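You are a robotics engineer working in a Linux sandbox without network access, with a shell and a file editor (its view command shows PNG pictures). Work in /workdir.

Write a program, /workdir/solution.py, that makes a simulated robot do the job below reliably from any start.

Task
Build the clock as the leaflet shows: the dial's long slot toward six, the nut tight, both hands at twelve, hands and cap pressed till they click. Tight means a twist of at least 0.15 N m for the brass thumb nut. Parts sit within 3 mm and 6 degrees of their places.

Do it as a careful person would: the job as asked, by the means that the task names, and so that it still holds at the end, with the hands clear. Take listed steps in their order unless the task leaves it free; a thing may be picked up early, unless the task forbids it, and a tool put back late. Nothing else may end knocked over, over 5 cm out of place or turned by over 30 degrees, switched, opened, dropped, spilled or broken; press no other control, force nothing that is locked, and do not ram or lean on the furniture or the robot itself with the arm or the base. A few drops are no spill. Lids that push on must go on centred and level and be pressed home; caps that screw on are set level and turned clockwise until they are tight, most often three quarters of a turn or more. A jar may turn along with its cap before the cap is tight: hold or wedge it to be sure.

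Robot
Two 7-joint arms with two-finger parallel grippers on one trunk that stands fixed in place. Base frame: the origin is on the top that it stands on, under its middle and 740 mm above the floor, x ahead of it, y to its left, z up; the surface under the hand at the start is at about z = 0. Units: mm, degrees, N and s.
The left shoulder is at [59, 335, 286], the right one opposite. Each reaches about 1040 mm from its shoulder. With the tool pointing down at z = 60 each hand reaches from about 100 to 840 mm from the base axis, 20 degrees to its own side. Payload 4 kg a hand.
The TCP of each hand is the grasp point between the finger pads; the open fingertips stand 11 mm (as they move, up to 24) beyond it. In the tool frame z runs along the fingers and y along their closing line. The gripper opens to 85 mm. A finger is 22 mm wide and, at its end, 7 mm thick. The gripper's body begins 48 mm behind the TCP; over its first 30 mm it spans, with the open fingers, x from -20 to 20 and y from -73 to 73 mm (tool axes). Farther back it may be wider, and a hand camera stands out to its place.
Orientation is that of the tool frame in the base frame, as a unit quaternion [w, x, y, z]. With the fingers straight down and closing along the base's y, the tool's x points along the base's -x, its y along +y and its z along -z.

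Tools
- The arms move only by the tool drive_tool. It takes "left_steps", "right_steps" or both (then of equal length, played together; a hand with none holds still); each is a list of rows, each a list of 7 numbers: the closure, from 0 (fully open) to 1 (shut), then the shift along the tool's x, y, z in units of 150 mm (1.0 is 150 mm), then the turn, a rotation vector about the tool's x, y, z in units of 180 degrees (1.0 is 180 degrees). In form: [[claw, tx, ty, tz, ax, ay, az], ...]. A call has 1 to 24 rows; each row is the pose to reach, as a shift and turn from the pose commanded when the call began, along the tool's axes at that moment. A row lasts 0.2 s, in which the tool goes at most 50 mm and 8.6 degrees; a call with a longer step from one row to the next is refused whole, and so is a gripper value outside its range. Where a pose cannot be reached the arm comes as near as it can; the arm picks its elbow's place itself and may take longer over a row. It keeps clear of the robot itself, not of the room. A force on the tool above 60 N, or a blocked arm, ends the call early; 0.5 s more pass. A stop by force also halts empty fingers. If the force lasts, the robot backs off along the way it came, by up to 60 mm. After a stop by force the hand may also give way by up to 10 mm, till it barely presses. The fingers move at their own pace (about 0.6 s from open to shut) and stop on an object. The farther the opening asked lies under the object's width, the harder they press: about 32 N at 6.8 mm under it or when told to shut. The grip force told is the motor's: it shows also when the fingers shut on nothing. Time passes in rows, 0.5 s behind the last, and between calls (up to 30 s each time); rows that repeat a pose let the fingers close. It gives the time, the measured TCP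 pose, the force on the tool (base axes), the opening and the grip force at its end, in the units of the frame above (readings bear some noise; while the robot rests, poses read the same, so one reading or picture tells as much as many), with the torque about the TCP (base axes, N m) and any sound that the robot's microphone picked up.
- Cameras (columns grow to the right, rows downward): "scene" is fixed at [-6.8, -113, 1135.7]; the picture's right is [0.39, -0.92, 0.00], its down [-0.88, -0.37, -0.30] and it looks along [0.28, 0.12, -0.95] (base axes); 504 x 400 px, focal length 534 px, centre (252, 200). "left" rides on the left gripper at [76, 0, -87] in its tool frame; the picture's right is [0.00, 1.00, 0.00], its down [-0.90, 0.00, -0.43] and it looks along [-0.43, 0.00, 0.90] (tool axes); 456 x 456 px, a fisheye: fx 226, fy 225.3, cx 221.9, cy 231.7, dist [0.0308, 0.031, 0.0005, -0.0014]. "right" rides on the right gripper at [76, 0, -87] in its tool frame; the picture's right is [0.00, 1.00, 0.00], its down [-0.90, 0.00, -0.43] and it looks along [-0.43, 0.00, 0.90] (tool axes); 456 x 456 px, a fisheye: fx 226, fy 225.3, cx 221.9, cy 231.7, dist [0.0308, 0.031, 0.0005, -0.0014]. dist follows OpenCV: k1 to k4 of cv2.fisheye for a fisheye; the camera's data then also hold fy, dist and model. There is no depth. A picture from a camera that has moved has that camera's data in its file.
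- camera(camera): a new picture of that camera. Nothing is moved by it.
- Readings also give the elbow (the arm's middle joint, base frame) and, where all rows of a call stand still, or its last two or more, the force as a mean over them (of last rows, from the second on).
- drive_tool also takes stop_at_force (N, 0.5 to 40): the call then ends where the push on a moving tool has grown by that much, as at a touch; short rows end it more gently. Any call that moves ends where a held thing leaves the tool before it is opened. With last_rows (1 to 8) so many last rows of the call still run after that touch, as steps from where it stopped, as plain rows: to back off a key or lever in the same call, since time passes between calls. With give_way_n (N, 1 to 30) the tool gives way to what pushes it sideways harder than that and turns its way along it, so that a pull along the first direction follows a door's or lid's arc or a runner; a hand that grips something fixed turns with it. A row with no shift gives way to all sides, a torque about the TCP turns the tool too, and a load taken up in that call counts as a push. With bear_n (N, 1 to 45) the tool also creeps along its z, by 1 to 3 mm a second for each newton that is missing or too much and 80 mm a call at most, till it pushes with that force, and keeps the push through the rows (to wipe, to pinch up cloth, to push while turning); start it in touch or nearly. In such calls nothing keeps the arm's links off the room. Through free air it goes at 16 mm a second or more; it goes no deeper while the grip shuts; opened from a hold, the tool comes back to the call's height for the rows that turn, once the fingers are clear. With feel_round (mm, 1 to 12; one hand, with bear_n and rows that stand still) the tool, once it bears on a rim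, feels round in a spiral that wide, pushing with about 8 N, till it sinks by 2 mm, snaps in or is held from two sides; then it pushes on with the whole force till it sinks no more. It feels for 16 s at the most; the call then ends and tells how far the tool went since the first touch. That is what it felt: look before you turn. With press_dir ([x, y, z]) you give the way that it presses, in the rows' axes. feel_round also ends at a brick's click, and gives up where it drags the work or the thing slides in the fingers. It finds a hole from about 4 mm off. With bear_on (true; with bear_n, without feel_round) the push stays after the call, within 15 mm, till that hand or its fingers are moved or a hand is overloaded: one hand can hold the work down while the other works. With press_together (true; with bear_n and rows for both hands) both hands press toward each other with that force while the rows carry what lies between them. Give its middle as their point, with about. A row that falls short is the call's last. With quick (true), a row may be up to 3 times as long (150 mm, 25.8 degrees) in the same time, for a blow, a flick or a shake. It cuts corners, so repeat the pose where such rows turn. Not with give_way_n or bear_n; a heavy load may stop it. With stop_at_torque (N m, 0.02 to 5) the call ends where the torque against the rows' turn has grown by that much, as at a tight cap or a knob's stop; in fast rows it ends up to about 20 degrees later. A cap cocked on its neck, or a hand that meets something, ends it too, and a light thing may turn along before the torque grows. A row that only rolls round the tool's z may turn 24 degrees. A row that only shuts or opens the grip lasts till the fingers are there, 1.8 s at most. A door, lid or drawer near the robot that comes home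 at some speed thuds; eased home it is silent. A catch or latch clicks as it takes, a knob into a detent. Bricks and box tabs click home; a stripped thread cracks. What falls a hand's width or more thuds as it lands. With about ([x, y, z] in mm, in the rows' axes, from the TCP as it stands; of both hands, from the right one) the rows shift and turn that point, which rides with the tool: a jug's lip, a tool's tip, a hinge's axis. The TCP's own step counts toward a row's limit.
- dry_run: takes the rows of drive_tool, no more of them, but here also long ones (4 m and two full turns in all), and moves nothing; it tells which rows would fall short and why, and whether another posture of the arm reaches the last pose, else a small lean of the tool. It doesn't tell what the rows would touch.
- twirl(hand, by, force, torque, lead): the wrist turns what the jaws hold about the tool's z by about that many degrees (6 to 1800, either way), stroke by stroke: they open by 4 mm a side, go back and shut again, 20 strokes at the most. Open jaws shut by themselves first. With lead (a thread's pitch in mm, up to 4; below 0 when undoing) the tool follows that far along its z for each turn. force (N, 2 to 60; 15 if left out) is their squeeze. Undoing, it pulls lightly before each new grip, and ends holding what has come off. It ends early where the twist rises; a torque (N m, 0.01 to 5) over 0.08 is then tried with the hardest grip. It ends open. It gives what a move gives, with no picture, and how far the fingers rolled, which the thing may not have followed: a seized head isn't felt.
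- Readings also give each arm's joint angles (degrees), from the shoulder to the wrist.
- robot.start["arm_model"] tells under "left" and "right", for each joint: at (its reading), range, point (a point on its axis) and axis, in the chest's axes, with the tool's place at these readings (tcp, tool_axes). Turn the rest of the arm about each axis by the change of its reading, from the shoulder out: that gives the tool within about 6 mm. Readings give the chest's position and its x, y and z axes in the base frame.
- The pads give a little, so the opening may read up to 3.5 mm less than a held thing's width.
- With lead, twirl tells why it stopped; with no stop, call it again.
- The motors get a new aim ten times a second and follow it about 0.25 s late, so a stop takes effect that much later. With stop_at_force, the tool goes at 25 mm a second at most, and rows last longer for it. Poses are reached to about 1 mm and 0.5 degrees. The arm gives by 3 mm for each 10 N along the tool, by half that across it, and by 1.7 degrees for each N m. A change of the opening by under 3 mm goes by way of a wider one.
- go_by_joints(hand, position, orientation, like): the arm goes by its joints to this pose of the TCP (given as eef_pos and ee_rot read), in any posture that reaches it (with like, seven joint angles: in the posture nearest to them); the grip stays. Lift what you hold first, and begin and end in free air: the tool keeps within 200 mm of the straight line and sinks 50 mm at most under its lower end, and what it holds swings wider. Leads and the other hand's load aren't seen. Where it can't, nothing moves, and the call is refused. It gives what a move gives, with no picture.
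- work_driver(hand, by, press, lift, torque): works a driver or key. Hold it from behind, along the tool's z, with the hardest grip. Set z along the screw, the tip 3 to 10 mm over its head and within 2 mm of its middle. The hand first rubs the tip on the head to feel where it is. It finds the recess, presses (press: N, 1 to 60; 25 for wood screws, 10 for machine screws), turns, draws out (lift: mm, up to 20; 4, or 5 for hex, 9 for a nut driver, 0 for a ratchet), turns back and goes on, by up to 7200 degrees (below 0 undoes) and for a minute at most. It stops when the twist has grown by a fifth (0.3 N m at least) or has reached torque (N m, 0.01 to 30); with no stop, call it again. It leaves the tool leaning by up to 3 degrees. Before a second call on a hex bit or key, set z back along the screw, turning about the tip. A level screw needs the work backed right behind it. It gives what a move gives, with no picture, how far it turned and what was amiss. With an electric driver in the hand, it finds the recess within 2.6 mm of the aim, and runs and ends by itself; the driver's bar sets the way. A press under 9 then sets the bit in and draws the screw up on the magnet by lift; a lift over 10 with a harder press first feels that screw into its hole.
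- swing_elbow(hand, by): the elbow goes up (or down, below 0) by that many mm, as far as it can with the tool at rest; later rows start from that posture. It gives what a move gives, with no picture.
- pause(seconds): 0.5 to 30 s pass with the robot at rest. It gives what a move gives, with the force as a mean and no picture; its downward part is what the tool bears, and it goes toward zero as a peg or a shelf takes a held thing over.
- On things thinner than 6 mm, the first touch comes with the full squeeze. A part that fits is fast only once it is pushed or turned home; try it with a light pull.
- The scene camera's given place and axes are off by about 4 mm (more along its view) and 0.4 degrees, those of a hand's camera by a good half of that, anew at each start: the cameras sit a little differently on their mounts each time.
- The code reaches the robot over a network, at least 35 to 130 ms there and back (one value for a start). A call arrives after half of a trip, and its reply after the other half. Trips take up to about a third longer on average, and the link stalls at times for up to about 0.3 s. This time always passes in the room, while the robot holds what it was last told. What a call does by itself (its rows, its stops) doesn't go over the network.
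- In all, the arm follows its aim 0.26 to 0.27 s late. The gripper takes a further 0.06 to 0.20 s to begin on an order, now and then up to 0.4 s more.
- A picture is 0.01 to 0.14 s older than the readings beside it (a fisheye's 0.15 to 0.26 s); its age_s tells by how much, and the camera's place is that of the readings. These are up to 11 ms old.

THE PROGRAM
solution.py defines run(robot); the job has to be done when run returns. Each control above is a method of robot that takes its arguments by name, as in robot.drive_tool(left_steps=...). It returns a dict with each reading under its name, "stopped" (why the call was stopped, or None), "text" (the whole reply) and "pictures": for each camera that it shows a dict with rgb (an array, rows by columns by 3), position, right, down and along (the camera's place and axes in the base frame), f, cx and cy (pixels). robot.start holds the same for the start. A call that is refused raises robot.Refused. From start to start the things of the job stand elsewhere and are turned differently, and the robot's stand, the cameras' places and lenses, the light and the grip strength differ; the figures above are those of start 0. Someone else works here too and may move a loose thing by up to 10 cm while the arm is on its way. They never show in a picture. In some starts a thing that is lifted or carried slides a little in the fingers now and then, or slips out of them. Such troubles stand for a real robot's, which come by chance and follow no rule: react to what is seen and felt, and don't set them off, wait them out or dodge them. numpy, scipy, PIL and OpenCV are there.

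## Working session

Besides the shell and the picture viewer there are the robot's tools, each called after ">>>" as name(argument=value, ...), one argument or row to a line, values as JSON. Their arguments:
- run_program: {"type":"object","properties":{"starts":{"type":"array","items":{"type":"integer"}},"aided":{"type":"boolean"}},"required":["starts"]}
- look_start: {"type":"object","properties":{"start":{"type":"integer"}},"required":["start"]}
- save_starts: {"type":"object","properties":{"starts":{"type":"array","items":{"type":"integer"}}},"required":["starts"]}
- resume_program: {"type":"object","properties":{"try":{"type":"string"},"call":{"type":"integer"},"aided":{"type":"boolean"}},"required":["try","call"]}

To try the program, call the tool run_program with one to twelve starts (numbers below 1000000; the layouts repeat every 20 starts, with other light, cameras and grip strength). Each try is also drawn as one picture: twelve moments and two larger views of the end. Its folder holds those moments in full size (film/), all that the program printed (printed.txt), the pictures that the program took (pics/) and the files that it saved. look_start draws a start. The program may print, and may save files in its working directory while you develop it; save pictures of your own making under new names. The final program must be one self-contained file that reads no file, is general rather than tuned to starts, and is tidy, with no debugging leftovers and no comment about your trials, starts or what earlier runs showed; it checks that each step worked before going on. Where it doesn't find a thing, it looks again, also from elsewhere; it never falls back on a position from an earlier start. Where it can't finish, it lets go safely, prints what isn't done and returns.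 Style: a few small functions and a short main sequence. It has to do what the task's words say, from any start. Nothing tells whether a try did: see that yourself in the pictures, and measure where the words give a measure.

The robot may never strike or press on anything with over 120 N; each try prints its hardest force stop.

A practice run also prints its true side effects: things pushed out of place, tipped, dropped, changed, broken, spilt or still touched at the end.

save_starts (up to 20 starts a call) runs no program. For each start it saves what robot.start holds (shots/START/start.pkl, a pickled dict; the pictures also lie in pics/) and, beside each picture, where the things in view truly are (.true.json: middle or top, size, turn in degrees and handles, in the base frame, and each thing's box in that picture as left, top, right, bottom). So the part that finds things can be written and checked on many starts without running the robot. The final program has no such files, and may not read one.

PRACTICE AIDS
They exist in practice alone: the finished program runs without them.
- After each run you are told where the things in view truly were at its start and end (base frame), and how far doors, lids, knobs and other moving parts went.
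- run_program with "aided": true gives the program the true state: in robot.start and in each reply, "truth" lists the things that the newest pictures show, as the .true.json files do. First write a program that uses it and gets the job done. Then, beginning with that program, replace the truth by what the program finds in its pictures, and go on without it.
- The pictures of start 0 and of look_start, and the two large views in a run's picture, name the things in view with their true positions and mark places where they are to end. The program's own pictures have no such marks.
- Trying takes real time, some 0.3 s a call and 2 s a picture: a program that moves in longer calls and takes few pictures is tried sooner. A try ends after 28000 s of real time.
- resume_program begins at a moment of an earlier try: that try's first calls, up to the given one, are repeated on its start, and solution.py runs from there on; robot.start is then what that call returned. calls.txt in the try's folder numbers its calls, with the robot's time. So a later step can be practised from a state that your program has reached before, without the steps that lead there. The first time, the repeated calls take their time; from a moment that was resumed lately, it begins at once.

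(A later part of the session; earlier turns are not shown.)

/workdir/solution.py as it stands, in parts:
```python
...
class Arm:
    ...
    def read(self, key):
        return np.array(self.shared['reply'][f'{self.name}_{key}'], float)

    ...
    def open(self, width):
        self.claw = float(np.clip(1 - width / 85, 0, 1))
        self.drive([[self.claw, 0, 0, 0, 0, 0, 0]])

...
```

```bash
cd /workdir && cat src/j_main.py; cat build.py lg.sh fin.sh t/h.py t/rs.py
```

```text
# ---------------------------------------------------------------- nut, beads, hands and cap

NUT_START, PITCH, TIGHT = 45.5, 1.25, 0.17
MEETS = {HOUR: 54.5, MINUTE: 66.3, CAP: 66.3}
HOME = {NUT: DIAL_TOP, HOUR: 47.9, MINUTE: 54.3, CAP: 61.0}


def see_on_shaft(bench, arm, kind):
    """The pose, in the back's frame, of this part on the shaft; None if it isn't there."""
    foot = (HOME[kind] + 3) * Z
    for _ in range(3):
        views = two_looks(bench, arm, bench.back[:3, 3] + foot + kind.middle, 10)
        if see_back(bench, views):
            attitudes = bench.back @ upright_attitudes(kind)
            centre = apply(bench.back, foot + kind.centre)
            poses, scores = match(kind, views, centre, attitudes, 14 if kind.has_blade else 3)
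            at, share = refine(kind, views, poses[scores.argmax()])
            at = inverse(bench.back) @ at
            print('   on shaft', kind.name, at[:3, 3], bearing(at[:3, 0]).round(1), round(share, 2), round(float(scores.max()), 2))  # DEBUG
            is_there = min(share, scores.max()) > 0.4 and norm(at[:2, 3]) < 3 and at[2, 3] > HOME[kind] - 5
            return at if is_there else None
        find_back(bench, arm)
    raise Trouble('the back is not to be seen')


def reach_on_shaft(bench, arm, kind, at):
    """Brings the open fingers down about a part on the shaft."""
    arm.open(2 * kind.radius + SLACK)
    spins = turned([-15, 0, 15, 165, 180, 195], [0], [0]) if kind.has_blade else SPINS
    tools = bench.back @ pose(at[2, 3] * Z) @ spins @ grasp(bearing(at[:3, 0]), 0, kind.tips + 1, 0, 2 * kind.radius)
    arm.line(tools[go(arm, from_above(tools), 0, bench.solids())], 2, stop_at_force=4)


def take_off(bench, arm, kind, at):
    """Pulls lightly at a part on the shaft; tells whether it came off, and then keeps it in the fingers."""
    reach_on_shaft(bench, arm, kind, at)
    arm.open(0)
    arm.held, top = Held(kind, inverse(arm.tool) @ bench.back @ at, arm.width), shifted(arm.aim, 40 * Z)
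    for _ in range(12):
        arm.line(shifted(arm.aim, Z))
        print('   pull', arm.tool[2, 3].round(1), arm.read('contact_force'))  # DEBUG
        if arm.read('contact_force')[2] < -4:
            arm.line(shifted(top, -40 * Z))
            let_go(arm)
            return False
    arm.line(top, 3)
    return True


@contextmanager
def back_held(bench, arm):
    """Keeps the back from turning, with the edge of a shut hand's fingertips wedged into an empty socket."""
    centre, sockets = bench.back[:3, 3], apply(bench.back, SOCKETS + SOCKET_FLOOR * Z)
    tools = np.array([aimed(pointing(side + 90 + 90 * way, lean, side), socket, (11 * way, 0, tip_reach(0)))
                      for socket in sockets for side in bearing(socket - centre) + np.arange(-30, 31, 15)
                      for way in (1, -1) for lean in (35, 42, 50)])
    other_hand = [solid(centre, 200, radius=118, bottom=125), solid(centre, 420, radius=90, bottom=90)]
    costs = lean_of(tools) / 10 + crowding(shifted(tools, 8 * Z), 0, bench.solids() + other_hand, BACK_TOP)
    costs += 2 * bench.whim(len(tools)) - arm.side * (tools[:, 1, 3] - centre[1]) / 15
    bench.take(arm).open(0)
    tool = tools[go(arm, from_above(tools), costs, bench.solids())]
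    try:
        arm.line(shifted(tool, 10 * Z), 8, stop_at_force=4)
        arm.line(shifted(tool, -4 * Z), 1, stop_at_force=4)
        print('   hold', arm.name, (tool[:3, 3] - centre), lean_of(tool).round(), (arm.tool - tool)[:3, 3], arm.read('contact_force'))  # DEBUG
        if abs(arm.tool[2, 3] - tool[2, 3]) > 3:
            raise Trouble('the fingertips are not in a socket')
        press(bench, arm, tool[2, 3] - 12, 15)
        yield
    finally:
        arm.line(shifted(arm.aim, 60 * Z), 8)


def stroke(arm, way):
    """One hard stroke on the nut, clockwise or back; returns the twist with which it resisted."""
    start, twists = arm.aim, []
    arm.open(0)
    while len(twists) < 8 and max(twists, default=0) < 3 * TIGHT:
        arm.roll(6 * way)
        twists.append(way * arm.read('ft_torque')[2])
    print('   stroke', ' '.join(f'{t:.2f}' for t in twists), round(arm.width, 1), arm.other.read('contact_force'))  # DEBUG
    if arm.width < 2 * NUT.radius - 4:
        raise Trouble('the nut is not in the fingers')
    arm.open(2 * NUT.radius + 8)
    arm.line(start)
    return np.mean(sorted(twists)[-2:])


def wring(bench, arm, way):
    """Turns the seated nut hard while the other hand holds the back; tells whether it resisted as a tight one does."""
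    with back_held(bench, arm.other):
        reach_on_shaft(bench, arm, NUT, pose((DIAL_TOP - 0.5) * Z))
        arm.roll(-24 * way)
        twists = [stroke(arm, way) for _ in range(4)]
        let_go(arm, 60)
    bench.take(arm)
    return max(twists[1:]) > TIGHT


def screw(arm, turns):
    """Runs the nut down by whole turns; tells whether it came to its seat."""
    for _ in range(turns):
        reply = arm.call('twirl', hand=arm.name, by=360, force=15, torque=0.2, lead=PITCH)
        arm.aim, arm.claw = arm.tool, 1 - arm.width / 85
        print('   twirl', arm.tool[:3, 3], arm.read('ft_torque'), reply['stopped'])  # DEBUG
        if reply['stopped']:
            break
    let_go(arm)
    return 'torque' in str(reply['stopped'])


def start_nut(bench):
    """Sets the nut on the thread and gives it a first turn."""
    seats = shifted(SPINS, NUT_START * Z)
    arm = fetch(bench, NUT, seats)
    tool = line_up(bench, arm, seats, 32)
    arm.line(shifted(tool, 24 * Z), 5)
    if lower({arm: shifted(tool, -0.5 * Z)}, AROUND, 4, 5) is None:
        raise Trouble('the nut does not go over the shaft')
    arm.held = None
    arm.open(arm.width + 7)
    arm.line(aimed(pointing(bearing(-tool[:3, 0])), bench.back[:3, 3] + arm.aim[2, 3] * Z))
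    screw(arm, 1)


def fit_nut(bench):
    """Screws the nut on and tightens it; where the dial has turned with it, loosens it and begins again."""
    if not bench.setbacks or see_on_shaft(bench, bench.take(clock_arm(bench)), NUT) is None:
        start_nut(bench)
    arm = bench.take(clock_arm(bench))
    seated = tight = False
    for _ in range(10):
        nut = see_on_shaft(bench, arm, NUT)
        if nut is None:
            raise Trouble('the nut is not on the shaft')
        height = max(nut[2, 3] - DIAL_TOP, 0)
        if not seated or height > 2.5:
            reach_on_shaft(bench, arm, NUT, nut)
            seated = screw(arm, int(height / PITCH) + 2)
            if not seated and height < 2.5 and take_off(bench, arm, NUT, nut):
                arm.held.grip = arm.held.grip @ NUT.flip
                raise Trouble('the nut is upside down and does not take the thread')
        elif abs(dial_error(bench, arm)) > 4:
            wring(bench, arm, -1)
            set_dial(bench)
            seated = tight = False
        elif tight:
            return bench.mounted.append(NUT)
        else:
            tight = wring(bench, arm, 1)
    raise Trouble('the nut does not come tight')


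def shows_seated(bench, view, hour):
    """Whether a picture shows this hour's bead upright in its socket."""
    kind, socket = NUMERALS[hour], bench.back @ pose(SOCKETS[hour])
    seat = shifted(socket, SOCKET_FLOOR * Z)
    _, scores = match(kind, [view], apply(seat, kind.centre), seat[None], 3, 0)
    at, share = fit_pose([view], lambda *seen: silhouette([SEATED_BEAD], *seen, kind.mix), socket,
                         (3, 3, 0.01, 0.01, 0.01, 0.01), reaches=(3, 2, 1.5, 1.5))
    print('   socket', hour, (at - socket)[:2, 3], round(float(scores[0]), 2), round(share, 2))  # DEBUG
    return scores[0] > 0.55 and share > 0.66 and norm((at - socket)[:2, 3]) < 1.8


def is_in_socket(bench, arm, hour, lead, *views):
    """Whether the pictures that show this hour's bead seated outnumber the others by a lead; takes more as needed."""
    views, votes = list(views), 0
    for k in range(5):
        if len(views) == k:
            views.append(look_at(arm, apply(bench.back, SOCKETS[hour] + BACK_TOP * Z), bench.solids(), others=views))
        if not see_back(bench, views[-1:]):
            find_back(bench, arm)
            continue
        votes += 1 if shows_seated(bench, views[-1], hour) else -1
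        if not -2 < votes < lead:
            break
    return votes > 0


def fit_bead(bench, hour):
    kind = NUMERALS[hour]
    if bench.setbacks and is_in_socket(bench, bench.take(clock_arm(bench)), hour, 2):
        return bench.filled.append(hour)
    seats = shifted(SPINS, SOCKETS[hour] + SOCKET_FLOOR * Z)
    arm = fetch(bench, kind, seats)
    tool = line_up(bench, arm, seats, 30)
    arm.line(shifted(tool, 10 * Z), 4, stop_at_force=6)
    offset = lower({arm: tool}, 1.2 * AROUND[:7], 8, 2.3)
    if offset is None:
        raise Trouble(f'the {kind.name} does not go into its socket')
    let_go(arm, 40)
    if not is_in_socket(bench, arm, hour, 1 + offset.any(), arm.look()):
        raise Trouble(f'the {kind.name} is not in its socket')
    bench.filled.append(hour)


def press(bench, arm, lowest, hardest):
    """Pushes down in small steps till a part clicks, the tool is this low or the push this hard."""
    while not bench.clicked and arm.aim[2, 3] > lowest and arm.read('contact_force')[2] < hardest:
        if arm.line(shifted(arm.aim, -0.7 * Z)):
            break
        print('    press', round(arm.tool[2, 3] - lowest, 1), arm.read('contact_force'))  # DEBUG


def thread_on(bench, kind):
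    """Puts a hand or the cap over the end of its shaft and pushes it down."""
    seats = shifted(SPINS[:1 if kind.has_blade else None], HOME[kind] * Z)
    arm = fetch(bench, kind, seats)
    bench.shared['sounds'] = ''
    tool = line_up(bench, arm, seats, 78 - HOME[kind])
    arm.line(shifted(tool, (SHAFT_TOP + 3 - HOME[kind]) * Z), 5)
    depth = min(MEETS[kind] - HOME[kind] - 2.3, 4)
    if lower({arm: shifted(tool, (MEETS[kind] - HOME[kind] - depth) * Z)}, 0.8 * AROUND, 2.5, depth - 1.8) is None:
        raise Trouble(f'the {kind.name} does not go over its shaft')
    press(bench, arm, tool[2, 3] - 6, 14)
    let_go(arm)


def press_home(bench, arm, kind, at):
    """Presses a part on the shaft down with the fingertips, one on each side of the pin."""
    arm.open(7)
    top = bench.back[:3, 3] + (HOME[kind] + kind.height) * Z
    tools = aimed(SPINS @ pointing(0), top, (0, 0, tip_reach(7)))
    tool = tools[go(arm, from_above(tools), 0, bench.solids())]
    arm.line(shifted(tool, (max(at[2, 3] - HOME[kind], 0) + 4) * Z), 3, stop_at_force=4)
    press(bench, arm, tool[2, 3] - 10, 16)
    arm.line(shifted(arm.aim, 45 * Z), 10)


def turn_hand(bench, arm, kind, at):
    """Turns a clock hand on its shaft to twelve."""
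    reach_on_shaft(bench, arm, kind, at)
    arm.open(0)
    arm.line(arm.aim @ pose(turn=bearing(at[:3, 0]) * Z))
    let_go(arm)


def fit_on_shaft(bench, kind):
    """Fits a clock hand or the cap, and mends its angle and its seat till both are right."""
    if not bench.setbacks:
        bench.shared['sounds'] = ''
    if not bench.setbacks or see_on_shaft(bench, bench.take(clock_arm(bench)), kind) is None:
        thread_on(bench, kind)
    arm, presses = bench.take(clock_arm(bench)), 0
    for _ in range(7):
        at = see_on_shaft(bench, arm, kind)
        if at is None:
            raise Trouble(f'the {kind.name} is not on the shaft')
        if abs(bearing(at[:3, 0])) > 3:
            turn_hand(bench, arm, kind, at)
        elif not bench.clicked and presses < 2:
            press_home(bench, arm, kind, at)
            presses += 1
        elif bench.clicked or not take_off(bench, arm, kind, at):
            return bench.mounted.append(kind)
        else:
            break
    raise Trouble(f'the {kind.name} does not click home at twelve')


# ---------------------------------------------------------------- the whole job

def free_hands(bench):
    """Lifts the hands off the work and puts down what they still hold."""
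    for arm in bench.arms:
        if arm.held is None or arm.width < 2:
            arm.held = None
            arm.open(max(arm.width + 6, 20))
    move({arm: shifted(arm.aim, np.clip(130 - arm.aim[2, 3], 0, 70) * Z) for arm in bench.arms}, 8)
    for arm in bench.arms:
        if arm.held:
            set_down(bench, bench.take(arm), *resting_places(bench, arm.held.kind, arm.tool @ arm.held.grip))


def persist(bench, step, *arguments):
    """Does a step; after trouble, frees the hands, looks over the table and begins it anew."""
    for bench.setbacks in range(8):
        try:
            if bench.setbacks:
                free_hands(bench)
            if bench.setbacks and bench.sightings:
                survey(bench)
                bench.notice(bench.overviews)
            step(bench, *arguments)
            return True
        except Exception as trouble:
            if not isinstance(trouble, Trouble): import traceback; print(traceback.format_exc())  # DEBUG
            print(f'Trouble: {trouble}.')
    return False


def stand_clear(bench):
    free_hands(bench)
    for arm in bench.arms:
        park(arm, bench.solids())


BEAD_ORDER = (0, 3, 6, 9, 1, 2, 4, 5, 7, 8, 10, 11)
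STEPS = [('finding the parts', get_bearings),
         ('the dial on the shaft', fit_dial),
         ('the long slot toward six', set_dial),
         ('the nut tight', fit_nut),
         *[(f'the {NUMERALS[hour].name} at {hour or 12}', fit_bead, hour) for hour in BEAD_ORDER],
         *[(f'the {kind.name}', fit_on_shaft, kind) for kind in (HOUR, MINUTE, CAP)]]


def run(robot):
    bench = Bench(robot)
    left = list(STEPS)
    while left and persist(bench, *left[0][1:]):
        print('== done', left[0][0], bench.shared['reply']['time'])  # DEBUG
        left.pop(0)
    persist(bench, stand_clear)
    print('Not done: ' + ', '.join(step[0] for step in left) + '.' if left else 'The clock is built.')
import sys,glob,re
src=''.join(open(f).read() for f in sorted(glob.glob('src/*.py')))
open('lib.py','w').write(src)
if sys.argv[1:]==['final']: src=''.join(l for l in src.splitlines(True) if '# DEBUG' not in l)
else:
    for f in sys.argv[1:]: src+='\n\n'+open(f).read()
open('solution.py','w').write(src)
#!/bin/bash
# compact log
grep -v -E '^   (back|squeeze|width|twirl|spot|held dial)|^    press|~ drive_tool None stopped in row' $1/log.txt | sed -E 's/np.float64//g; s/array//g; s/ +/ /g' | cut -c1-${2:-170}
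#!/bin/bash
# closing facts of each try of a run, and a montage of the last pictures
for r in runs/$1_*; do echo "$(basename $r) $(grep -E 'on shaft (hour|minute|cap)|snap|pop|thud|crack' $r/log.txt | sed -E 's/ +/ /g; s/on shaft //; s/~ [a-z_]+ //; s/ None//; s/ hand//; s/ [0-9.]+ [0-9.]+$//' | tr -d '\n' | cut -c1-330)"; done
python3 - $1 <<'P'
import sys,glob
from PIL import Image,ImageDraw
rs=sorted(glob.glob(f'runs/{sys.argv[1]}_*')); W=Image.new('RGB',(4*330,330*((len(rs)+3)//4)))
for k,r in enumerate(rs):
    f=sorted(glob.glob(r+'/pics/*t.png'),key=lambda p:int(p.split('/')[-1].split('_')[0]))[-1]
    im=Image.open(f).convert('RGB').crop((40,0,416,376)).resize((330,330),Image.LANCZOS); ImageDraw.Draw(im).text((3,3),r[5:],fill='yellow'); W.paste(im,(k%4*330,k//4*330))
W.save('v/fin.png')
P
import builtins, time
np.set_printoptions(precision=1,suppress=True,linewidth=160)
_log=open('log.txt','a')
def print(*a):
    builtins.print(*a,file=_log,flush=True)
    if str(a[0]).startswith(('Trouble','Not done','The clock')): builtins.print(*a, f'[cpu {time.process_time():.0f}]')
def tr(a,key): print([(t['name'],t['centre'],t['yaw'],t['tilt']) for t in a.shared['reply'].get('truth',[]) if key in t['name']])
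import re
def resumed(robot, rundir, back=None, stand=None, widths=None):
    pics=robot.start.setdefault('pictures',{})
    for n in ('left','right'):
        if n not in pics: pics[n]=robot.camera(camera=n)['pictures'][n]
    B=Bench(robot)
    log=open(f'/workdir/runs/{rundir}/log.txt').read()
    for a in B.arms:
        a.mount[:]=eval(re.findall(r'cal '+a.name+r' (\[[^\]]*\])',log)[-1]); a.claw=1-a.width/85 if a.read('finger_force')<5 else 1.0
    if back: B.back=level(*back)
    if stand: B.stand=np.array([*stand,36.]); B.dial=pose(B.stand)
    return B
```

```bash
cd /workdir && python3 build.py t/h.py && cp -r src src_old_0340 && python3 -c "import ast;ast.parse(open('solution.py').read())" && df -h /workdir | tail -1 && bash fin.sh 057
```

```text
/dev/vda        252G  6.2G   75G   8% /
057_start120  snap hour [ 0.1 0.2 46.8] 1.3 snap minute [ 0.3 -0.2 54.8] 0.2 snap cap [ 0. -0.2 59.7] 0.0
057_start121  snap hour [ 0.4 0.1 47. ] 0.1 snap minute [ 0.3 -0.2 54.8] -0.2 cap [-0.6 -1.3 53.8] -0.0 snap cap [ 0.3 -0.1 61.4] 0.0
057_start122  snap hour [-0.1 -0.1 48.5] -0.1 snap minute [-0.1 0.1 53.2] 0.2 snap cap [-0.4 -0.6 60.6] 0.0
057_start123  snap hour [ 0.1 0.5 46.7] 0.8 snap minute [ 0.2 0. 54.6] -0.1 snap cap [ 0.1 -0.1 61.9] 0.0
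057_start124  snap hour [ 0.1 0.4 46.9] 0.0 snap minute [ 0.3 -0.3 54.7] -0.0 cap [-0.6 0.5 54.7] 0.0 snap cap [ 1.1 0.8 59.8] 0.0
057_start125  snap hour [ 0.3 -0.1 47.9] 0.0 snap minute [ 0.4 -0. 55.6] 0.0 snap cap [ 0. -0.1 61.5] -0.0
057_start126 
057_start127  snap hour [ 0.2 0.1 47. ] -1.4 snap minute [-0.3 -0.4 52.9] -0.1 cap [ 0.1 0.2 54.6] -0.0 snap cap [ 0.5 -0.2 61.6] -0.0
057_start128 
057_start129  snap hour [ 0.1 -0.1 46.9] -0.1 snap minute [ 0.3 0.4 53.7] 0.1 snap cap [ 0.2 -0.1 61.7] -0.0
```

>>> run_program(
  starts=[130,131,132,133,134,155,136,137,138,139],
)

```text
start 130: the program ran to its end; ended at 1381 s after 705 calls; force stops 0; side effects: none; picture: runs/062_start130/film.png
truly, at the start (base frame, mm): oak clock back middle [364.0, -30.0, 33.0], turned -90.0 degrees; orange glass bead middle [253.0, 413.0, 10.0], turned -21.0 degrees; green glass bead middle [204.0, 263.0, 10.0], turned 106.0 degrees; green glass bead middle [206.0, 202.0, 9.0], turned -84.0 degrees; blue glass bead middle [396.0, 446.0, 10.0], turned -92.0 degrees; green glass bead middle [293.0, 380.0, 10.0], turned 147.0 degrees; green glass bead middle [203.0, 360.0, 10.0], turned -159.0 degrees; blue glass bead middle [194.0, 312.0, 10.0], turned -87.0 degrees; green glass bead middle [362.0, 383.0, 10.0], turned 98.0 degrees; green glass bead middle [191.0, 22.0, 10.0], turned 171.0 degrees; blue glass bead middle [440.0, 402.0, 10.0], turned 75.0 degrees; green glass bead middle [183.0, -80.0, 10.0], turned 114.0 degrees; green glass bead middle [142.0, 197.0, 10.0], turned 74.0 degrees; sand dollar dial middle [418.0, -337.0, 38.0], turned -87.0 degrees; brass thumb nut middle [450.0, -232.0, 17.0], turned -170.0 degrees; short hour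 hand middle [170.0, -414.0, 3.0], turned -165.0 degrees
truly, at the end (base frame, mm): oak clock back middle [360.0, -29.0, 33.0], turned -92.0 degrees; orange glass bead middle [448.0, -32.0, 25.0], turned -55.0 degrees; green glass bead middle [394.0, -117.0, 25.0], turned 58.0 degrees; green glass bead middle [435.0, 18.0, 25.0], turned -131.0 degrees; blue glass bead middle [248.0, -25.0, 25.0], turned 41.0 degrees; green glass bead middle [294.0, -114.0, 25.0], turned 84.0 degrees; green glass bead middle [263.0, 25.0, 25.0], turned -146.0 degrees; blue glass bead middle [351.0, 70.0, 25.0], turned -178.0 degrees; green glass bead middle [259.0, -76.0, 25.0], turned 21.0 degrees; green glass bead middle [300.0, 60.0, 25.0], turned 95.0 degrees; blue glass bead middle [344.0, -129.0, 25.0], turned -77.0 degrees; green glass bead middle [401.0, 55.0, 25.0], turned 37.0 degrees; green glass bead middle [433.0, -82.0, 25.0], turned 132.0 degrees; sand dollar dial middle [347.0, -29.0, 36.0], turned -92.0 degrees; brass thumb nut middle [348.0, -29.0, 42.0], turned -149.0 degrees; short hour hand middle [369.0, -30.0, 51.0], turned -92.0 degrees
The clock is built. [cpu 138]

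start 131: the program ran to its end; ended at 1391 s after 672 calls; force stops 0; side effects: none; picture: runs/062_start131/film.png
truly, at the start (base frame, mm): oak clock back middle [364.0, -80.0, 33.0], turned -90.0 degrees; orange glass bead middle [402.0, 68.0, 10.0], turned 1.0 degrees; green glass bead middle [364.0, 70.0, 10.0], turned 140.0 degrees; green glass bead middle [323.0, 318.0, 10.0], turned 179.0 degrees; blue glass bead middle [490.0, 365.0, 10.0], turned -179.0 degrees; green glass bead middle [243.0, 94.0, 10.0], turned -166.0 degrees; green glass bead middle [389.0, 393.0, 10.0], turned -113.0 degrees; blue glass bead middle [119.0, 248.0, 10.0], turned -75.0 degrees; green glass bead middle [277.0, 347.0, 10.0], turned 145.0 degrees; green glass bead middle [494.0, 230.0, 10.0], turned -159.0 degrees; blue glass bead middle [207.0, 248.0, 10.0], turned 107.0 degrees; green glass bead middle [496.0, 162.0, 10.0], turned -142.0 degrees; green glass bead middle [185.0, 20.0, 10.0], turned 18.0 degrees; sand dollar dial middle [408.0, -387.0, 38.0], turned -88.0 degrees; brass thumb nut middle [462.0, -287.0, 17.0], turned -55.0 degrees; short hour hand middle [320.0, -562.0, 3.0], turned 86.0 degrees
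truly, at the end (base frame, mm): oak clock back middle [363.0, -78.0, 33.0], turned -91.0 degrees; orange glass bead middle [451.0, -78.0, 25.0], turned -135.0 degrees; green glass bead middle [263.0, -126.0, 25.0], turned 80.0 degrees; green glass bead middle [437.0, -129.0, 25.0], turned 89.0 degrees; blue glass bead middle [251.0, -77.0, 25.0], turned 1.0 degrees; green glass bead middle [299.0, -163.0, 25.0], turned 178.0 degrees; green glass bead middle [265.0, -27.0, 25.0], turned 96.0 degrees; blue glass bead middle [349.0, -178.0, 25.0], turned 16.0 degrees; green glass bead middle [301.0, 10.0, 25.0], turned 160.0 degrees; green glass bead middle [401.0, 8.0, 25.0], turned -99.0 degrees; blue glass bead middle [351.0, 22.0, 25.0], turned 29.0 degrees; green glass bead middle [437.0, -29.0, 25.0], turned -114.0 degrees; green glass bead middle [399.0, -164.0, 25.0], turned 92.0 degrees; sand dollar dial middle [350.0, -79.0, 36.0], turned -90.0 degrees; brass thumb nut middle [350.0, -78.0, 42.0], turned -48.0 degrees; short hour hand middle [371.0, -78.0, 51.0], turned -91.0 degrees
Trouble: the blue bead is not in the fingers. [cpu 41]
The clock is built. [cpu 125]

start 132: the program ran to its end; ended at 1672 s after 807 calls; force stops 0; side effects: none; picture: runs/062_start132/film.png
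truly, at the start (base frame, mm): oak clock back middle [367.0, -25.0, 33.0], turned -90.0 degrees; orange glass bead middle [237.0, 141.0, 10.0], turned 28.0 degrees; green glass bead middle [492.0, 232.0, 10.0], turned -75.0 degrees; green glass bead middle [271.0, 189.0, 19.0], turned -90.0 degrees; blue glass bead middle [261.0, 374.0, 10.0], turned 150.0 degrees; green glass bead middle [190.0, 36.0, 10.0], turned -173.0 degrees; green glass bead middle [188.0, 116.0, 10.0], turned 144.0 degrees; blue glass bead middle [202.0, 335.0, 10.0], turned 88.0 degrees; green glass bead middle [331.0, 395.0, 10.0], turned 177.0 degrees; green glass bead middle [391.0, 381.0, 10.0], turned -139.0 degrees; blue glass bead middle [176.0, 210.0, 10.0], turned 74.0 degrees; green glass bead middle [192.0, 262.0, 10.0], turned 126.0 degrees; green glass bead middle [147.0, -82.0, 10.0], turned -90.0 degrees; sand dollar dial middle [413.0, -345.0, 38.0], turned -90.0 degrees; brass thumb nut middle [400.0, -189.0, 12.0], turned -172.0 degrees; short hour hand middle [351.0, -478.0, 3.0], turned 68.0 degrees
truly, at the end (base frame, mm): oak clock back middle [367.0, -24.0, 33.0], turned -93.0 degrees; orange glass bead middle [454.0, -29.0, 25.0], turned 144.0 degrees; green glass bead middle [410.0, 60.0, 25.0], turned 166.0 degrees; green glass bead middle [443.0, 21.0, 25.0], turned 133.0 degrees; blue glass bead middle [348.0, -124.0, 25.0], turned 161.0 degrees; green glass bead middle [265.0, -68.0, 25.0], turned 126.0 degrees; green glass bead middle [438.0, -79.0, 25.0], turned 171.0 degrees; blue glass bead middle [255.0, -17.0, 25.0], turned -50.0 degrees; green glass bead middle [271.0, 31.0, 25.0], turned -117.0 degrees; green glass bead middle [399.0, -112.0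, 25.0], turned 110.0 degrees; blue glass bead middle [361.0, 76.0, 25.0], turned -49.0 degrees; green glass bead middle [300.0, -107.0, 25.0], turned -161.0 degrees; green glass bead middle [310.0, 67.0, 25.0], turned -108.0 degrees; sand dollar dial middle [354.0, -24.0, 36.0], turned -92.0 degrees; brass thumb nut middle [354.0, -23.0, 42.0], turned 35.0 degrees; short hour hand middle [375.0, -25.0, 51.0], turned -94.0 degrees
Trouble: the right hand cannot get there. [cpu 120]
Trouble: the hour hand is not in the fingers. [cpu 152]
Trouble: the hour hand slipped in the fingers. [cpu 182]
The clock is built. [cpu 238]

start 133: the program ran to its end; ended at 1316 s after 649 calls; force stops 0; side effects: none; picture: runs/062_start133/film.png
truly, at the start (base frame, mm): oak clock back middle [364.0, -130.0, 33.0], turned -90.0 degrees; orange glass bead middle [196.0, 101.0, 10.0], turned 31.0 degrees; green glass bead middle [428.0, 287.0, 10.0], turned -39.0 degrees; green glass bead middle [297.0, 21.0, 10.0], turned 76.0 degrees; blue glass bead middle [178.0, -65.0, 10.0], turned -172.0 degrees; green glass bead middle [185.0, 49.0, 10.0], turned -157.0 degrees; green glass bead middle [187.0, 191.0, 10.0], turned -127.0 degrees; blue glass bead middle [151.0, 121.0, 10.0], turned -113.0 degrees; green glass bead middle [189.0, -3.0, 10.0], turned -86.0 degrees; green glass bead middle [491.0, 213.0, 10.0], turned -65.0 degrees; blue glass bead middle [237.0, 41.0, 10.0], turned -48.0 degrees; green glass bead middle [344.0, 281.0, 10.0], turned -157.0 degrees; green glass bead middle [206.0, 244.0, 10.0], turned 77.0 degrees; sand dollar dial middle [413.0, -445.0, 38.0], turned -90.0 degrees; brass thumb nut middle [478.0, -335.0, 17.0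], turned -3.0 degrees; short hour hand middle [283.0, -528.0, 15.0], turned 148.0 degrees
truly, at the end (base frame, mm): oak clock back middle [362.0, -132.0, 33.0], turned -91.0 degrees; orange glass bead middle [449.0, -133.0, 25.0], turned -164.0 degrees; green glass bead middle [301.0, -45.0, 25.0], turned -146.0 degrees; green glass bead middle [399.0, -219.0, 25.0], turned -149.0 degrees; blue glass bead middle [348.0, -232.0, 25.0], turned 7.0 degrees; green glass bead middle [436.0, -84.0, 25.0], turned -143.0 degrees; green glass bead middle [298.0, -219.0, 25.0], turned -81.0 degrees; blue glass bead middle [350.0, -32.0, 25.0], turned 96.0 degrees; green glass bead middle [436.0, -183.0, 25.0], turned 170.0 degrees; green glass bead middle [264.0, -81.0, 25.0], turned 83.0 degrees; blue glass bead middle [250.0, -132.0, 25.0], turned -110.0 degrees; green glass bead middle [400.0, -46.0, 25.0], turned -23.0 degrees; green glass bead middle [262.0, -181.0, 25.0], turned 61.0 degrees; sand dollar dial middle [349.0, -132.0, 36.0], turned -91.0 degrees; brass thumb nut middle [350.0, -132.0, 42.0], turned -21.0 degrees; short hour hand middle [371.0, -132.0, 51.0], turned -91.0 degrees
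Trouble: the right hand cannot get there. [cpu 87]
The clock is built. [cpu 137]

start 134: the program ran to its end; ended at 1334 s after 645 calls; force stops 0; side effects: none; picture: runs/062_start134/film.png
truly, at the start (base frame, mm): oak clock back middle [364.0, -130.0, 33.0], turned -90.0 degrees; orange glass bead middle [193.0, 267.0, 10.0], turned 32.0 degrees; green glass bead middle [355.0, 25.0, 10.0], turned 34.0 degrees; green glass bead middle [226.0, 23.0, 10.0], turned -3.0 degrees; blue glass bead middle [414.0, 281.0, 10.0], turned -48.0 degrees; green glass bead middle [218.0, 201.0, 10.0], turned -91.0 degrees; green glass bead middle [187.0, 118.0, 10.0], turned 38.0 degrees; blue glass bead middle [336.0, 287.0, 10.0], turned 140.0 degrees; green glass bead middle [492.0, 242.0, 10.0], turned -48.0 degrees; green glass bead middle [465.0, 33.0, 9.0], turned -179.0 degrees; blue glass bead middle [198.0, -81.0, 10.0], turned -104.0 degrees; green glass bead middle [127.0, 18.0, 10.0], turned 129.0 degrees; green glass bead middle [259.0, 282.0, 10.0], turned 81.0 degrees; sand dollar dial middle [414.0, -441.0, 38.0], turned -90.0 degrees; brass thumb nut middle [459.0, -316.0, 17.0], turned 9.0 degrees; short hour hand middle [85.0, -480.0, 3.0], turned 54.0 degrees
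truly, at the end (base frame, mm): oak clock back middle [364.0, -131.0, 33.0], turned -91.0 degrees; orange glass bead middle [451.0, -131.0, 25.0], turned -163.0 degrees; green glass bead middle [301.0, -44.0, 25.0], turned -101.0 degrees; green glass bead middle [437.0, -181.0, 25.0], turned -109.0 degrees; blue glass bead middle [252.0, -129.0, 25.0], turned -139.0 degrees; green glass bead middle [300.0, -217.0, 25.0], turned -32.0 degrees; green glass bead middle [401.0, -217.0, 25.0], turned 112.0 degrees; blue glass bead middle [353.0, -31.0, 25.0], turned 124.0 degrees; green glass bead middle [402.0, -45.0, 25.0], turned 11.0 degrees; green glass bead middle [438.0, -82.0, 25.0], turned 108.0 degrees; blue glass bead middle [350.0, -230.0, 25.0], turned 16.0 degrees; green glass bead middle [265.0, -80.0, 25.0], turned -51.0 degrees; green glass bead middle [264.0, -180.0, 25.0], turned 156.0 degrees; sand dollar dial middle [351.0, -131.0, 36.0], turned -91.0 degrees; brass thumb nut middle [351.0, -131.0, 42.0], turned 62.0 degrees; short hour hand middle [372.0, -131.0, 51.0], turned -91.0 degrees
The clock is built. [cpu 126]

start 155: the program ran to its end; ended at 3036 s after 1606 calls; force stops 0; side effects: none; picture: runs/062_start155/film.png
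truly, at the start (base frame, mm): oak clock back middle [364.0, -230.0, 33.0], turned -90.0 degrees; orange glass bead middle [513.0, -40.0, 9.0], turned 64.0 degrees; green glass bead middle [445.0, 227.0, 10.0], turned -81.0 degrees; green glass bead middle [254.0, -74.0, 10.0], turned -102.0 degrees; blue glass bead middle [190.0, 54.0, 10.0], turned -18.0 degrees; green glass bead middle [303.0, 236.0, 10.0], turned 166.0 degrees; green glass bead middle [412.0, -72.0, 10.0], turned 140.0 degrees; blue glass bead middle [463.0, -73.0, 10.0], turned 72.0 degrees; green glass bead middle [52.0, 93.0, 10.0], turned 59.0 degrees; green glass bead middle [490.0, 20.0, 10.0], turned -148.0 degrees; blue glass bead middle [212.0, 197.0, 10.0], turned -13.0 degrees; green glass bead middle [352.0, 165.0, 10.0], turned -31.0 degrees; green glass bead middle [139.0, -259.0, 10.0], turned 82.0 degrees; sand dollar dial middle [413.0, -545.0, 38.0], turned -90.0 degrees; brass thumb nut middle [400.0, -389.0, 12.0], turned -172.0 degrees; short hour hand middle [293.0, -656.0, 10.0], turned -178.0 degrees
truly, at the end (base frame, mm): oak clock back middle [367.0, -231.0, 33.0], turned -89.0 degrees; orange glass bead middle [454.0, -230.0, 25.0], turned 31.0 degrees; green glass bead middle [405.0, -318.0, 25.0], turned -126.0 degrees; green glass bead middle [269.0, -281.0, 25.0], turned 48.0 degrees; blue glass bead middle [355.0, -331.0, 25.0], turned 148.0 degrees; green glass bead middle [305.0, -319.0, 25.0], turned -148.0 degrees; green glass bead middle [304.0, -145.0, 25.0], turned 6.0 degrees; blue glass bead middle [354.0, -130.0, 25.0], turned -48.0 degrees; green glass bead middle [441.0, -280.0, 25.0], turned 91.0 degrees; green glass bead middle [404.0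, -144.0, 25.0], turned -88.0 degrees; blue glass bead middle [255.0, -231.0, 25.0], turned 29.0 degrees; green glass bead middle [268.0, -182.0, 25.0], turned -151.0 degrees; sand dollar dial middle [355.0, -230.0, 36.0], turned -92.0 degrees; brass thumb nut middle [354.0, -231.0, 42.0], turned 164.0 degrees; short hour hand middle [293.0, -656.0, 10.0], turned -178.0 degrees; long minute hand middle [185.0, -436.0, 3.0], turned 45.0 degrees
Trouble: the orange bead is not in its socket. [cpu 72]
Trouble: the orange bead does not go into its socket. [cpu 80]
Trouble: the orange bead is not in its socket. [cpu 88]
Trouble: the green bead is not in the fingers. [cpu 107]
Trouble: no green bead is to be found. [cpu 153]
Trouble: no green bead is to be found. [cpu 177]
Trouble: no green bead is to be found. [cpu 204]
Trouble: no green bead is to be found. [cpu 230]
Trouble: no green bead is to be found. [cpu 254]
Trouble: no green bead is to be found. [cpu 277]
Trouble: no green bead is to be found. [cpu 303]
Trouble: no green bead is to be found. [cpu 326]
Not done: the green bead at 11, the hour hand, the minute hand, the cap. [cpu 326]

start 136: the program ran to its end; ended at 669 s after 317 calls; force stops 0; side effects: none; picture: runs/062_start136/film.png
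truly, at the start (base frame, mm): oak clock back middle [364.0, -30.0, 33.0], turned -90.0 degrees; orange glass bead middle [417.0, 428.0, 10.0], turned 21.0 degrees; green glass bead middle [187.0, 381.0, 10.0], turned -20.0 degrees; green glass bead middle [199.0, 124.0, 10.0], turned 166.0 degrees; blue glass bead middle [326.0, 129.0, 10.0], turned -156.0 degrees; green glass bead middle [161.0, 224.0, 10.0], turned 164.0 degrees; green glass bead middle [256.0, 141.0, 10.0], turned 155.0 degrees; blue glass bead middle [190.0, 325.0, 10.0], turned 68.0 degrees; green glass bead middle [122.0, 179.0, 10.0], turned 101.0 degrees; green glass bead middle [447.0, 190.0, 19.0], turned -39.0 degrees; blue glass bead middle [365.0, 388.0, 10.0], turned -106.0 degrees; green glass bead middle [154.0, 55.0, 10.0], turned 99.0 degrees; green glass bead middle [470.0, 129.0, 10.0], turned -176.0 degrees; sand dollar dial middle [413.0, -345.0, 38.0], turned -90.0 degrees; brass thumb nut middle [425.0, -206.0, 17.0], turned 101.0 degrees; short hour hand middle [231.0, -412.0, 15.0], turned -149.0 degrees
truly, at the end (base frame, mm): oak clock back middle [364.0, -30.0, 33.0], turned -90.0 degrees; orange glass bead middle [417.0, 428.0, 10.0], turned 21.0 degrees; green glass bead middle [187.0, 381.0, 10.0], turned -20.0 degrees; green glass bead middle [199.0, 124.0, 10.0], turned 166.0 degrees; blue glass bead middle [326.0, 129.0, 10.0], turned -156.0 degrees; green glass bead middle [161.0, 224.0, 10.0], turned 164.0 degrees; green glass bead middle [256.0, 141.0, 10.0], turned 155.0 degrees; blue glass bead middle [190.0, 325.0, 10.0], turned 68.0 degrees; green glass bead middle [122.0, 179.0, 10.0], turned 101.0 degrees; green glass bead middle [447.0, 190.0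, 19.0], turned -39.0 degrees; blue glass bead middle [365.0, 388.0, 10.0], turned -106.0 degrees; green glass bead middle [154.0, 55.0, 10.0], turned 99.0 degrees; green glass bead middle [470.0, 129.0, 10.0], turned -176.0 degrees; sand dollar dial middle [407.0, -285.0, 32.0], turned -112.0 degrees; brass thumb nut middle [425.0, -203.0, 17.0], turned 99.0 degrees; short hour hand middle [228.0, -407.0, 15.0], turned -150.0 degrees
Trouble: the dial slipped from the hands. [cpu 12]
Trouble: the hands had no room beside the dial. [cpu 22]
Trouble: the hands had no room beside the dial. [cpu 33]
Trouble: the hands had no room beside the dial. [cpu 43]
Trouble: the hands had no room beside the dial. [cpu 54]
Trouble: the fingers met something beside the dial. [cpu 64]
Trouble: the hands had no room beside the dial. [cpu 74]
Trouble: the fingers met something beside the dial. [cpu 86]
Not done: the dial on the shaft, the long slot toward six, the nut tight, the orange bead at 12, the blue bead at 3, the blue bead at 6, the blue bead at 9, the green bead at 1, the green bead at 2, the green bead at 4, the green bead at 5, the green bead at 7, the green bead at 8, the green bead at 10, the green bead at 11, the hour hand, the minute hand, the cap. [cpu 86]

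start 137: the program ran to its end; ended at 1566 s after 739 calls; force stops 0; side effects: none; picture: runs/062_start137/film.png
truly, at the start (base frame, mm): oak clock back middle [360.0, -146.0, 33.0], turned 86.0 degrees; orange glass bead middle [193.0, 198.0, 10.0], turned 161.0 degrees; green glass bead middle [437.0, 22.0, 10.0], turned 179.0 degrees; green glass bead middle [300.0, 360.0, 10.0], turned -148.0 degrees; blue glass bead middle [445.0, 89.0, 19.0], turned -90.0 degrees; green glass bead middle [227.0, 24.0, 9.0], turned -26.0 degrees; green glass bead middle [246.0, 353.0, 10.0], turned -173.0 degrees; blue glass bead middle [431.0, 285.0, 10.0], turned 77.0 degrees; green glass bead middle [229.0, 209.0, 10.0], turned -12.0 degrees; green glass bead middle [311.0, 290.0, 10.0], turned -57.0 degrees; blue glass bead middle [79.0, 216.0, 10.0], turned -139.0 degrees; green glass bead middle [188.0, 147.0, 10.0], turned -158.0 degrees; green glass bead middle [187.0, 8.0, 10.0], turned -81.0 degrees; sand dollar dial middle [413.0, -445.0, 38.0], turned -90.0 degrees; brass thumb nut middle [453.0, -354.0, 17.0], turned -155.0 degrees; short hour hand middle [207.0, -539.0, 3.0], turned -92.0 degrees
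truly, at the end (base frame, mm): oak clock back middle [357.0, -146.0, 33.0], turned 85.0 degrees; orange glass bead middle [270.0, -138.0, 25.0], turned -47.0 degrees; green glass bead middle [328.0, -56.0, 25.0], turned 114.0 degrees; green glass bead middle [413.0, -237.0, 25.0], turned -33.0 degrees; blue glass bead middle [470.0, -155.0, 25.0], turned 129.0 degrees; green glass bead middle [280.0, -189.0, 25.0], turned 69.0 degrees; green glass bead middle [313.0, -229.0, 25.0], turned -58.0 degrees; blue glass bead middle [362.0, -246.0, 25.0], turned 163.0 degrees; green glass bead middle [460.0, -105.0, 25.0], turned -152.0 degrees; green glass bead middle [288.0, -90.0, 25.0], turned -92.0 degrees; blue glass bead middle [378.0, -47.0, 25.0], turned -173.0 degrees; green glass bead middle [427.0, -65.0, 25.0], turned 47.0 degrees; green glass bead middle [452.0, -204.0, 25.0], turned 153.0 degrees; sand dollar dial middle [371.0, -147.0, 36.0], turned 85.0 degrees; brass thumb nut middle [370.0, -147.0, 42.0], turned -149.0 degrees; short hour hand middle [349.0, -145.0, 51.0], turned 85.0 degrees
The clock is built. [cpu 178]

start 138: the program ran to its end; ended at 2153 s after 1140 calls; force stops 0; side effects: none; picture: runs/062_start138/film.png
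truly, at the start (base frame, mm): oak clock back middle [364.0, -30.0, 33.0], turned -90.0 degrees; orange glass bead middle [211.0, 333.0, 10.0], turned 99.0 degrees; green glass bead middle [200.0, 240.0, 10.0], turned -179.0 degrees; green glass bead middle [121.0, 10.0, 10.0], turned 141.0 degrees; blue glass bead middle [513.0, 209.0, 9.0], turned -86.0 degrees; green glass bead middle [352.0, 124.0, 10.0], turned 79.0 degrees; green glass bead middle [155.0, 160.0, 10.0], turned 32.0 degrees; blue glass bead middle [148.0, 344.0, 10.0], turned 89.0 degrees; green glass bead middle [299.0, 126.0, 10.0], turned -26.0 degrees; green glass bead middle [308.0, 383.0, 10.0], turned -129.0 degrees; blue glass bead middle [438.0, 125.0, 10.0], turned -38.0 degrees; green glass bead middle [482.0, 137.0, 10.0], turned -145.0 degrees; green glass bead middle [329.0, 255.0, 19.0], turned 116.0 degrees; sand dollar dial middle [414.0, -328.0, 38.0], turned -87.0 degrees; brass thumb nut middle [390.0, -213.0, 17.0], turned -166.0 degrees; short hour hand middle [259.0, -414.0, 15.0], turned -77.0 degrees
truly, at the end (base frame, mm): oak clock back middle [365.0, -28.0, 33.0], turned -90.0 degrees; orange glass bead middle [452.0, -28.0, 25.0], turned -38.0 degrees; green glass bead middle [303.0, -114.0, 25.0], turned 136.0 degrees; green glass bead middle [440.0, -78.0, 25.0], turned 139.0 degrees; blue glass bead middle [353.0, 72.0, 25.0], turned -171.0 degrees; green glass bead middle [266.0, -78.0, 25.0], turned 34.0 degrees; green glass bead middle [403.0, -114.0, 25.0], turned -13.0 degrees; blue glass bead middle [253.0, -27.0, 25.0], turned 117.0 degrees; green glass bead middle [266.0, 22.0, 25.0], turned -115.0 degrees; green glass bead middle [403.0, 59.0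, 25.0], turned -66.0 degrees; blue glass bead middle [353.0, -128.0, 25.0], turned -53.0 degrees; green glass bead middle [439.0, 22.0, 25.0], turned 96.0 degrees; green glass bead middle [303.0, 58.0, 25.0], turned 26.0 degrees; sand dollar dial middle [352.0, -28.0, 36.0], turned -90.0 degrees; brass thumb nut middle [353.0, -28.0, 42.0], turned 168.0 degrees; short hour hand middle [374.0, -28.0, 51.0], turned -90.0 degrees
Trouble: the dial slipped from the hands. [cpu 13]
Trouble: the dial slipped from the hands. [cpu 23]
Trouble: the fingers met something beside the dial. [cpu 33]
Trouble: the dial slipped from the hands. [cpu 43]
Trouble: the fingers met something beside the green bead. [cpu 127]
Trouble: the fingers met something beside the green bead. [cpu 144]
The clock is built. [cpu 197]

start 139: the program ran to its end; ended at 1301 s after 646 calls; force stops 0; side effects: none; picture: runs/062_start139/film.png
truly, at the start (base frame, mm): oak clock back middle [364.0, -130.0, 33.0], turned -90.0 degrees; orange glass bead middle [156.0, 144.0, 10.0], turned 137.0 degrees; green glass bead middle [237.0, 280.0, 10.0], turned 56.0 degrees; green glass bead middle [267.0, 320.0, 10.0], turned -2.0 degrees; blue glass bead middle [274.0, 26.0, 10.0], turned 45.0 degrees; green glass bead middle [318.0, 26.0, 10.0], turned 121.0 degrees; green glass bead middle [205.0, 144.0, 10.0], turned -40.0 degrees; blue glass bead middle [473.0, 29.0, 10.0], turned 171.0 degrees; green glass bead middle [432.0, 296.0, 10.0], turned -15.0 degrees; green glass bead middle [365.0, 35.0, 10.0], turned 106.0 degrees; blue glass bead middle [189.0, -104.0, 10.0], turned 115.0 degrees; green glass bead middle [133.0, 65.0, 10.0], turned -95.0 degrees; green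 glass bead middle [488.0, 274.0, 10.0], turned 161.0 degrees; sand dollar dial middle [413.0, -445.0, 38.0], turned -90.0 degrees; brass thumb nut middle [399.0, -323.0, 17.0], turned 12.0 degrees; short hour hand middle [169.0, -515.0, 3.0], turned 45.0 degrees
truly, at the end (base frame, mm): oak clock back middle [361.0, -131.0, 33.0], turned -92.0 degrees; orange glass bead middle [447.0, -132.0, 25.0], turned -59.0 degrees; green glass bead middle [300.0, -42.0, 25.0], turned 53.0 degrees; green glass bead middle [260.0, -177.0, 25.0], turned 92.0 degrees; blue glass bead middle [351.0, -31.0, 25.0], turned -46.0 degrees; green glass bead middle [433.0, -182.0, 25.0], turned -15.0 degrees; green glass bead middle [396.0, -218.0, 25.0], turned 35.0 degrees; blue glass bead middle [345.0, -231.0, 25.0], turned 124.0 degrees; green glass bead middle [401.0, -45.0, 25.0], turned -93.0 degrees; green glass bead middle [263.0, -78.0, 25.0], turned -16.0 degrees; blue glass bead middle [249.0, -128.0, 25.0], turned -158.0 degrees; green glass bead middle [295.0, -215.0, 25.0], turned 172.0 degrees; green glass bead middle [436.0, -83.0, 25.0], turned -172.0 degrees; sand dollar dial middle [348.0, -131.0, 36.0], turned -90.0 degrees; brass thumb nut middle [348.0, -130.0, 42.0], turned 6.0 degrees; short hour hand middle [369.0, -131.0, 51.0], turned -91.0 degrees
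The clock is built. [cpu 126]
```

```bash
cd /workdir; for s in 136 155 138 132; do cp -r runs/062_start$s data/; done; sed -E 's/np.float64//g; s/array//g; s/ +/ /g' runs/062_start136/log.txt | cut -c1-170 | head -90
```

```text
 spot (([ 412., -346., 36.]), (0.0)) 2.44
 cal right [1.29, 1.89, -2.57, -0.41, 0.26, 0.02] [351.3 -30.9] 0.3 0.87 0.4
 cal left [1.34, -1.72, 0.24, -0.41, 0.1, 0.01] [351.7 -29.7] -0.2 0.97 0.4
== done finding the parts 71.2
 spot (([ 415., -346., 36.]), (0.0)) 1.71
 dial [ 413.7 -345.5 35.2] 0.5 0.3 0.85
 cradle [([95., 15.]), ([275., 15.])] -0.5992928985543244
 closing 1.5 -0.2 [-0.4 -0.2 -0.4] [ 0.3 0.1 -0.7]
 closing 0.8 -0.5 [ 1.1 -0.3 -1. ] [-0.5 0.1 -0.5]
 closing 0.1 0.6 [0.2 1.2 0.2] [ 0.1 0.6 -0.2]
 closing -0.6 -0.7 [ 0.4 -0.5 1.3] [ 0.6 0.2 -0.6]
 closing -1.3 4.4 [0.1 1.7 0.5] [-1.2 -2.8 -0.4]
 closing -2.0 5.1 [-0.1 3.2 0. ] [-1.6 -2. -0.6]
 closing -2.7 8.5 [1.2 5. 1.6] [-0.2 -3.7 -0.1]
 closing -3.4 8.2 [0.1 4.6 0.6] [-1.1 -3.7 -0.1]
 closing -4.1 9.8 [0.4 6.1 0.7] [ 0. -3.8 0. ]
 closing -4.8 14.3 [ 1. 7.9 -0.3] [-1.9 -6.7 -0.2]
 squeeze 14.1
 squeeze 14.3
 squeeze 0.3
Trouble: the dial slipped from the hands.
 spot (([ 412., -290., 24.]), (0.0)) 1.7
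 spot (([ 409. , -290.8, 24.1]), (12.0)) 1.66
 dial [ 407.9 -290. 30.1] -18.8 15.3 0.85
 ~ drive_tool None stopped in row 14 (right hand): the force on the tool changed by as mu
 drag right [-19. 67. 0.] 0.0 [ 0.6 -0.7 3.4] [ 0. -0.1 -0.1]
 dragged [-18.8 66.3 -15.5] [ 0.1 0.8 -0.5]
Trouble: the hands had no room beside the dial.
 spot (([ 408., -290., 24.]), (0.0)) 2.09
 spot (([ 408. , -290.8, 24.1]), (12.0)) 1.64
 dial [ 407.9 -290. 29.8] -18.9 14.9 0.89
 ~ drive_tool None stopped in row 13 (right hand): the force on the tool changed by as mu
 drag right [-20. 67. 0.] 0.0 [-0.4 0.2 3.9] [-0.4 0.7 1.1]
 dragged [-19.4 67.4 -15.4] [ 1.3 -0.7 2.1]
Trouble: the hands had no room beside the dial.
 spot (([ 412., -290., 24.]), (0.0)) 2.07
 spot (([ 409. , -287.9, 23.5]), (12.0)) 1.74
 dial [ 408.3 -288.3 29.3] -18.9 14.8 0.84
 ~ drive_tool None stopped in row 14 (right hand): the force on the tool changed by as mu
 drag right [-18. 68. 0.] 0.0 [-0.1 -0.2 2.2] [-0.8 -0.6 0.9]
 dragged [-17.1 66.9 -15.1] [ 0.2 -1.8 5.2]
Trouble: the hands had no room beside the dial.
 spot (([ 408., -286., 24.]), (0.0)) 1.91
 spot (([ 408. , -286.8, 24.1]), (12.0)) 1.66
 dial [ 407.7 -286.2 29.3] -19.9 14.6 0.88
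 ~ drive_tool None stopped in row 14 (right hand): the force on the tool changed by as mu
 drag right [-16. 68. 0.] 0.0 [ 0.3 -0.7 3.8] [-0.6 -0.1 0.6]
 dragged [-15.9 67.5 -14.4] [-0.4 -0.3 -0.3]
Trouble: the hands had no room beside the dial.
 spot (([ 412., -286., 12.]), (0.0)) 2.43
 spot (([ 409. , -286.8, 24.1]), (12.0)) 1.58
 dial [ 407.7 -286.4 30.2] -19.9 14.7 0.85
 cradle [([130., 0.]), ([310., 0.])] 19.681194689759906
 ~ drive_tool None stopped in row 10 (left hand): the force on the tool changed by as muc
Trouble: the fingers met something beside the dial.
 spot (([ 412., -286., 12.]), (0.0)) 2.59
 spot (([ 409. , -286.8, 24.1]), (12.0)) 1.59
 dial [ 407.5 -286.3 30.1] -19.9 14.8 0.83
 ~ drive_tool None stopped in row 13 (right hand): the force on the tool changed by as mu
 drag right [-16. 68. 0.] 0.0 [0.1 0.3 3. ] [0. 0.7 0.2]
 dragged [-15.9 68. -15.6] [ 0.6 -1. 1.3]
Trouble: the hands had no room beside the dial.
 spot (([ 404., -278., 36.]), (0.0)) 2.22
 spot (([ 410. , -287.6, 26. ]), (12.0)) 1.71
 dial [ 408.5 -285.6 30.3] -19.8 15.0 0.79
 cradle [([75., 0.]), ([255., 0.])] 19.577268465881588
 ~ drive_tool None stopped in row 10 (left hand): the force on the tool changed by as muc
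Trouble: the fingers met something beside the dial.
Not done: the dial on the shaft, the long slot toward six, the nut tight, the orange bead at 12, the blue bead at 3, the blue bead at 6, the blue bead at 9, the green bea
```

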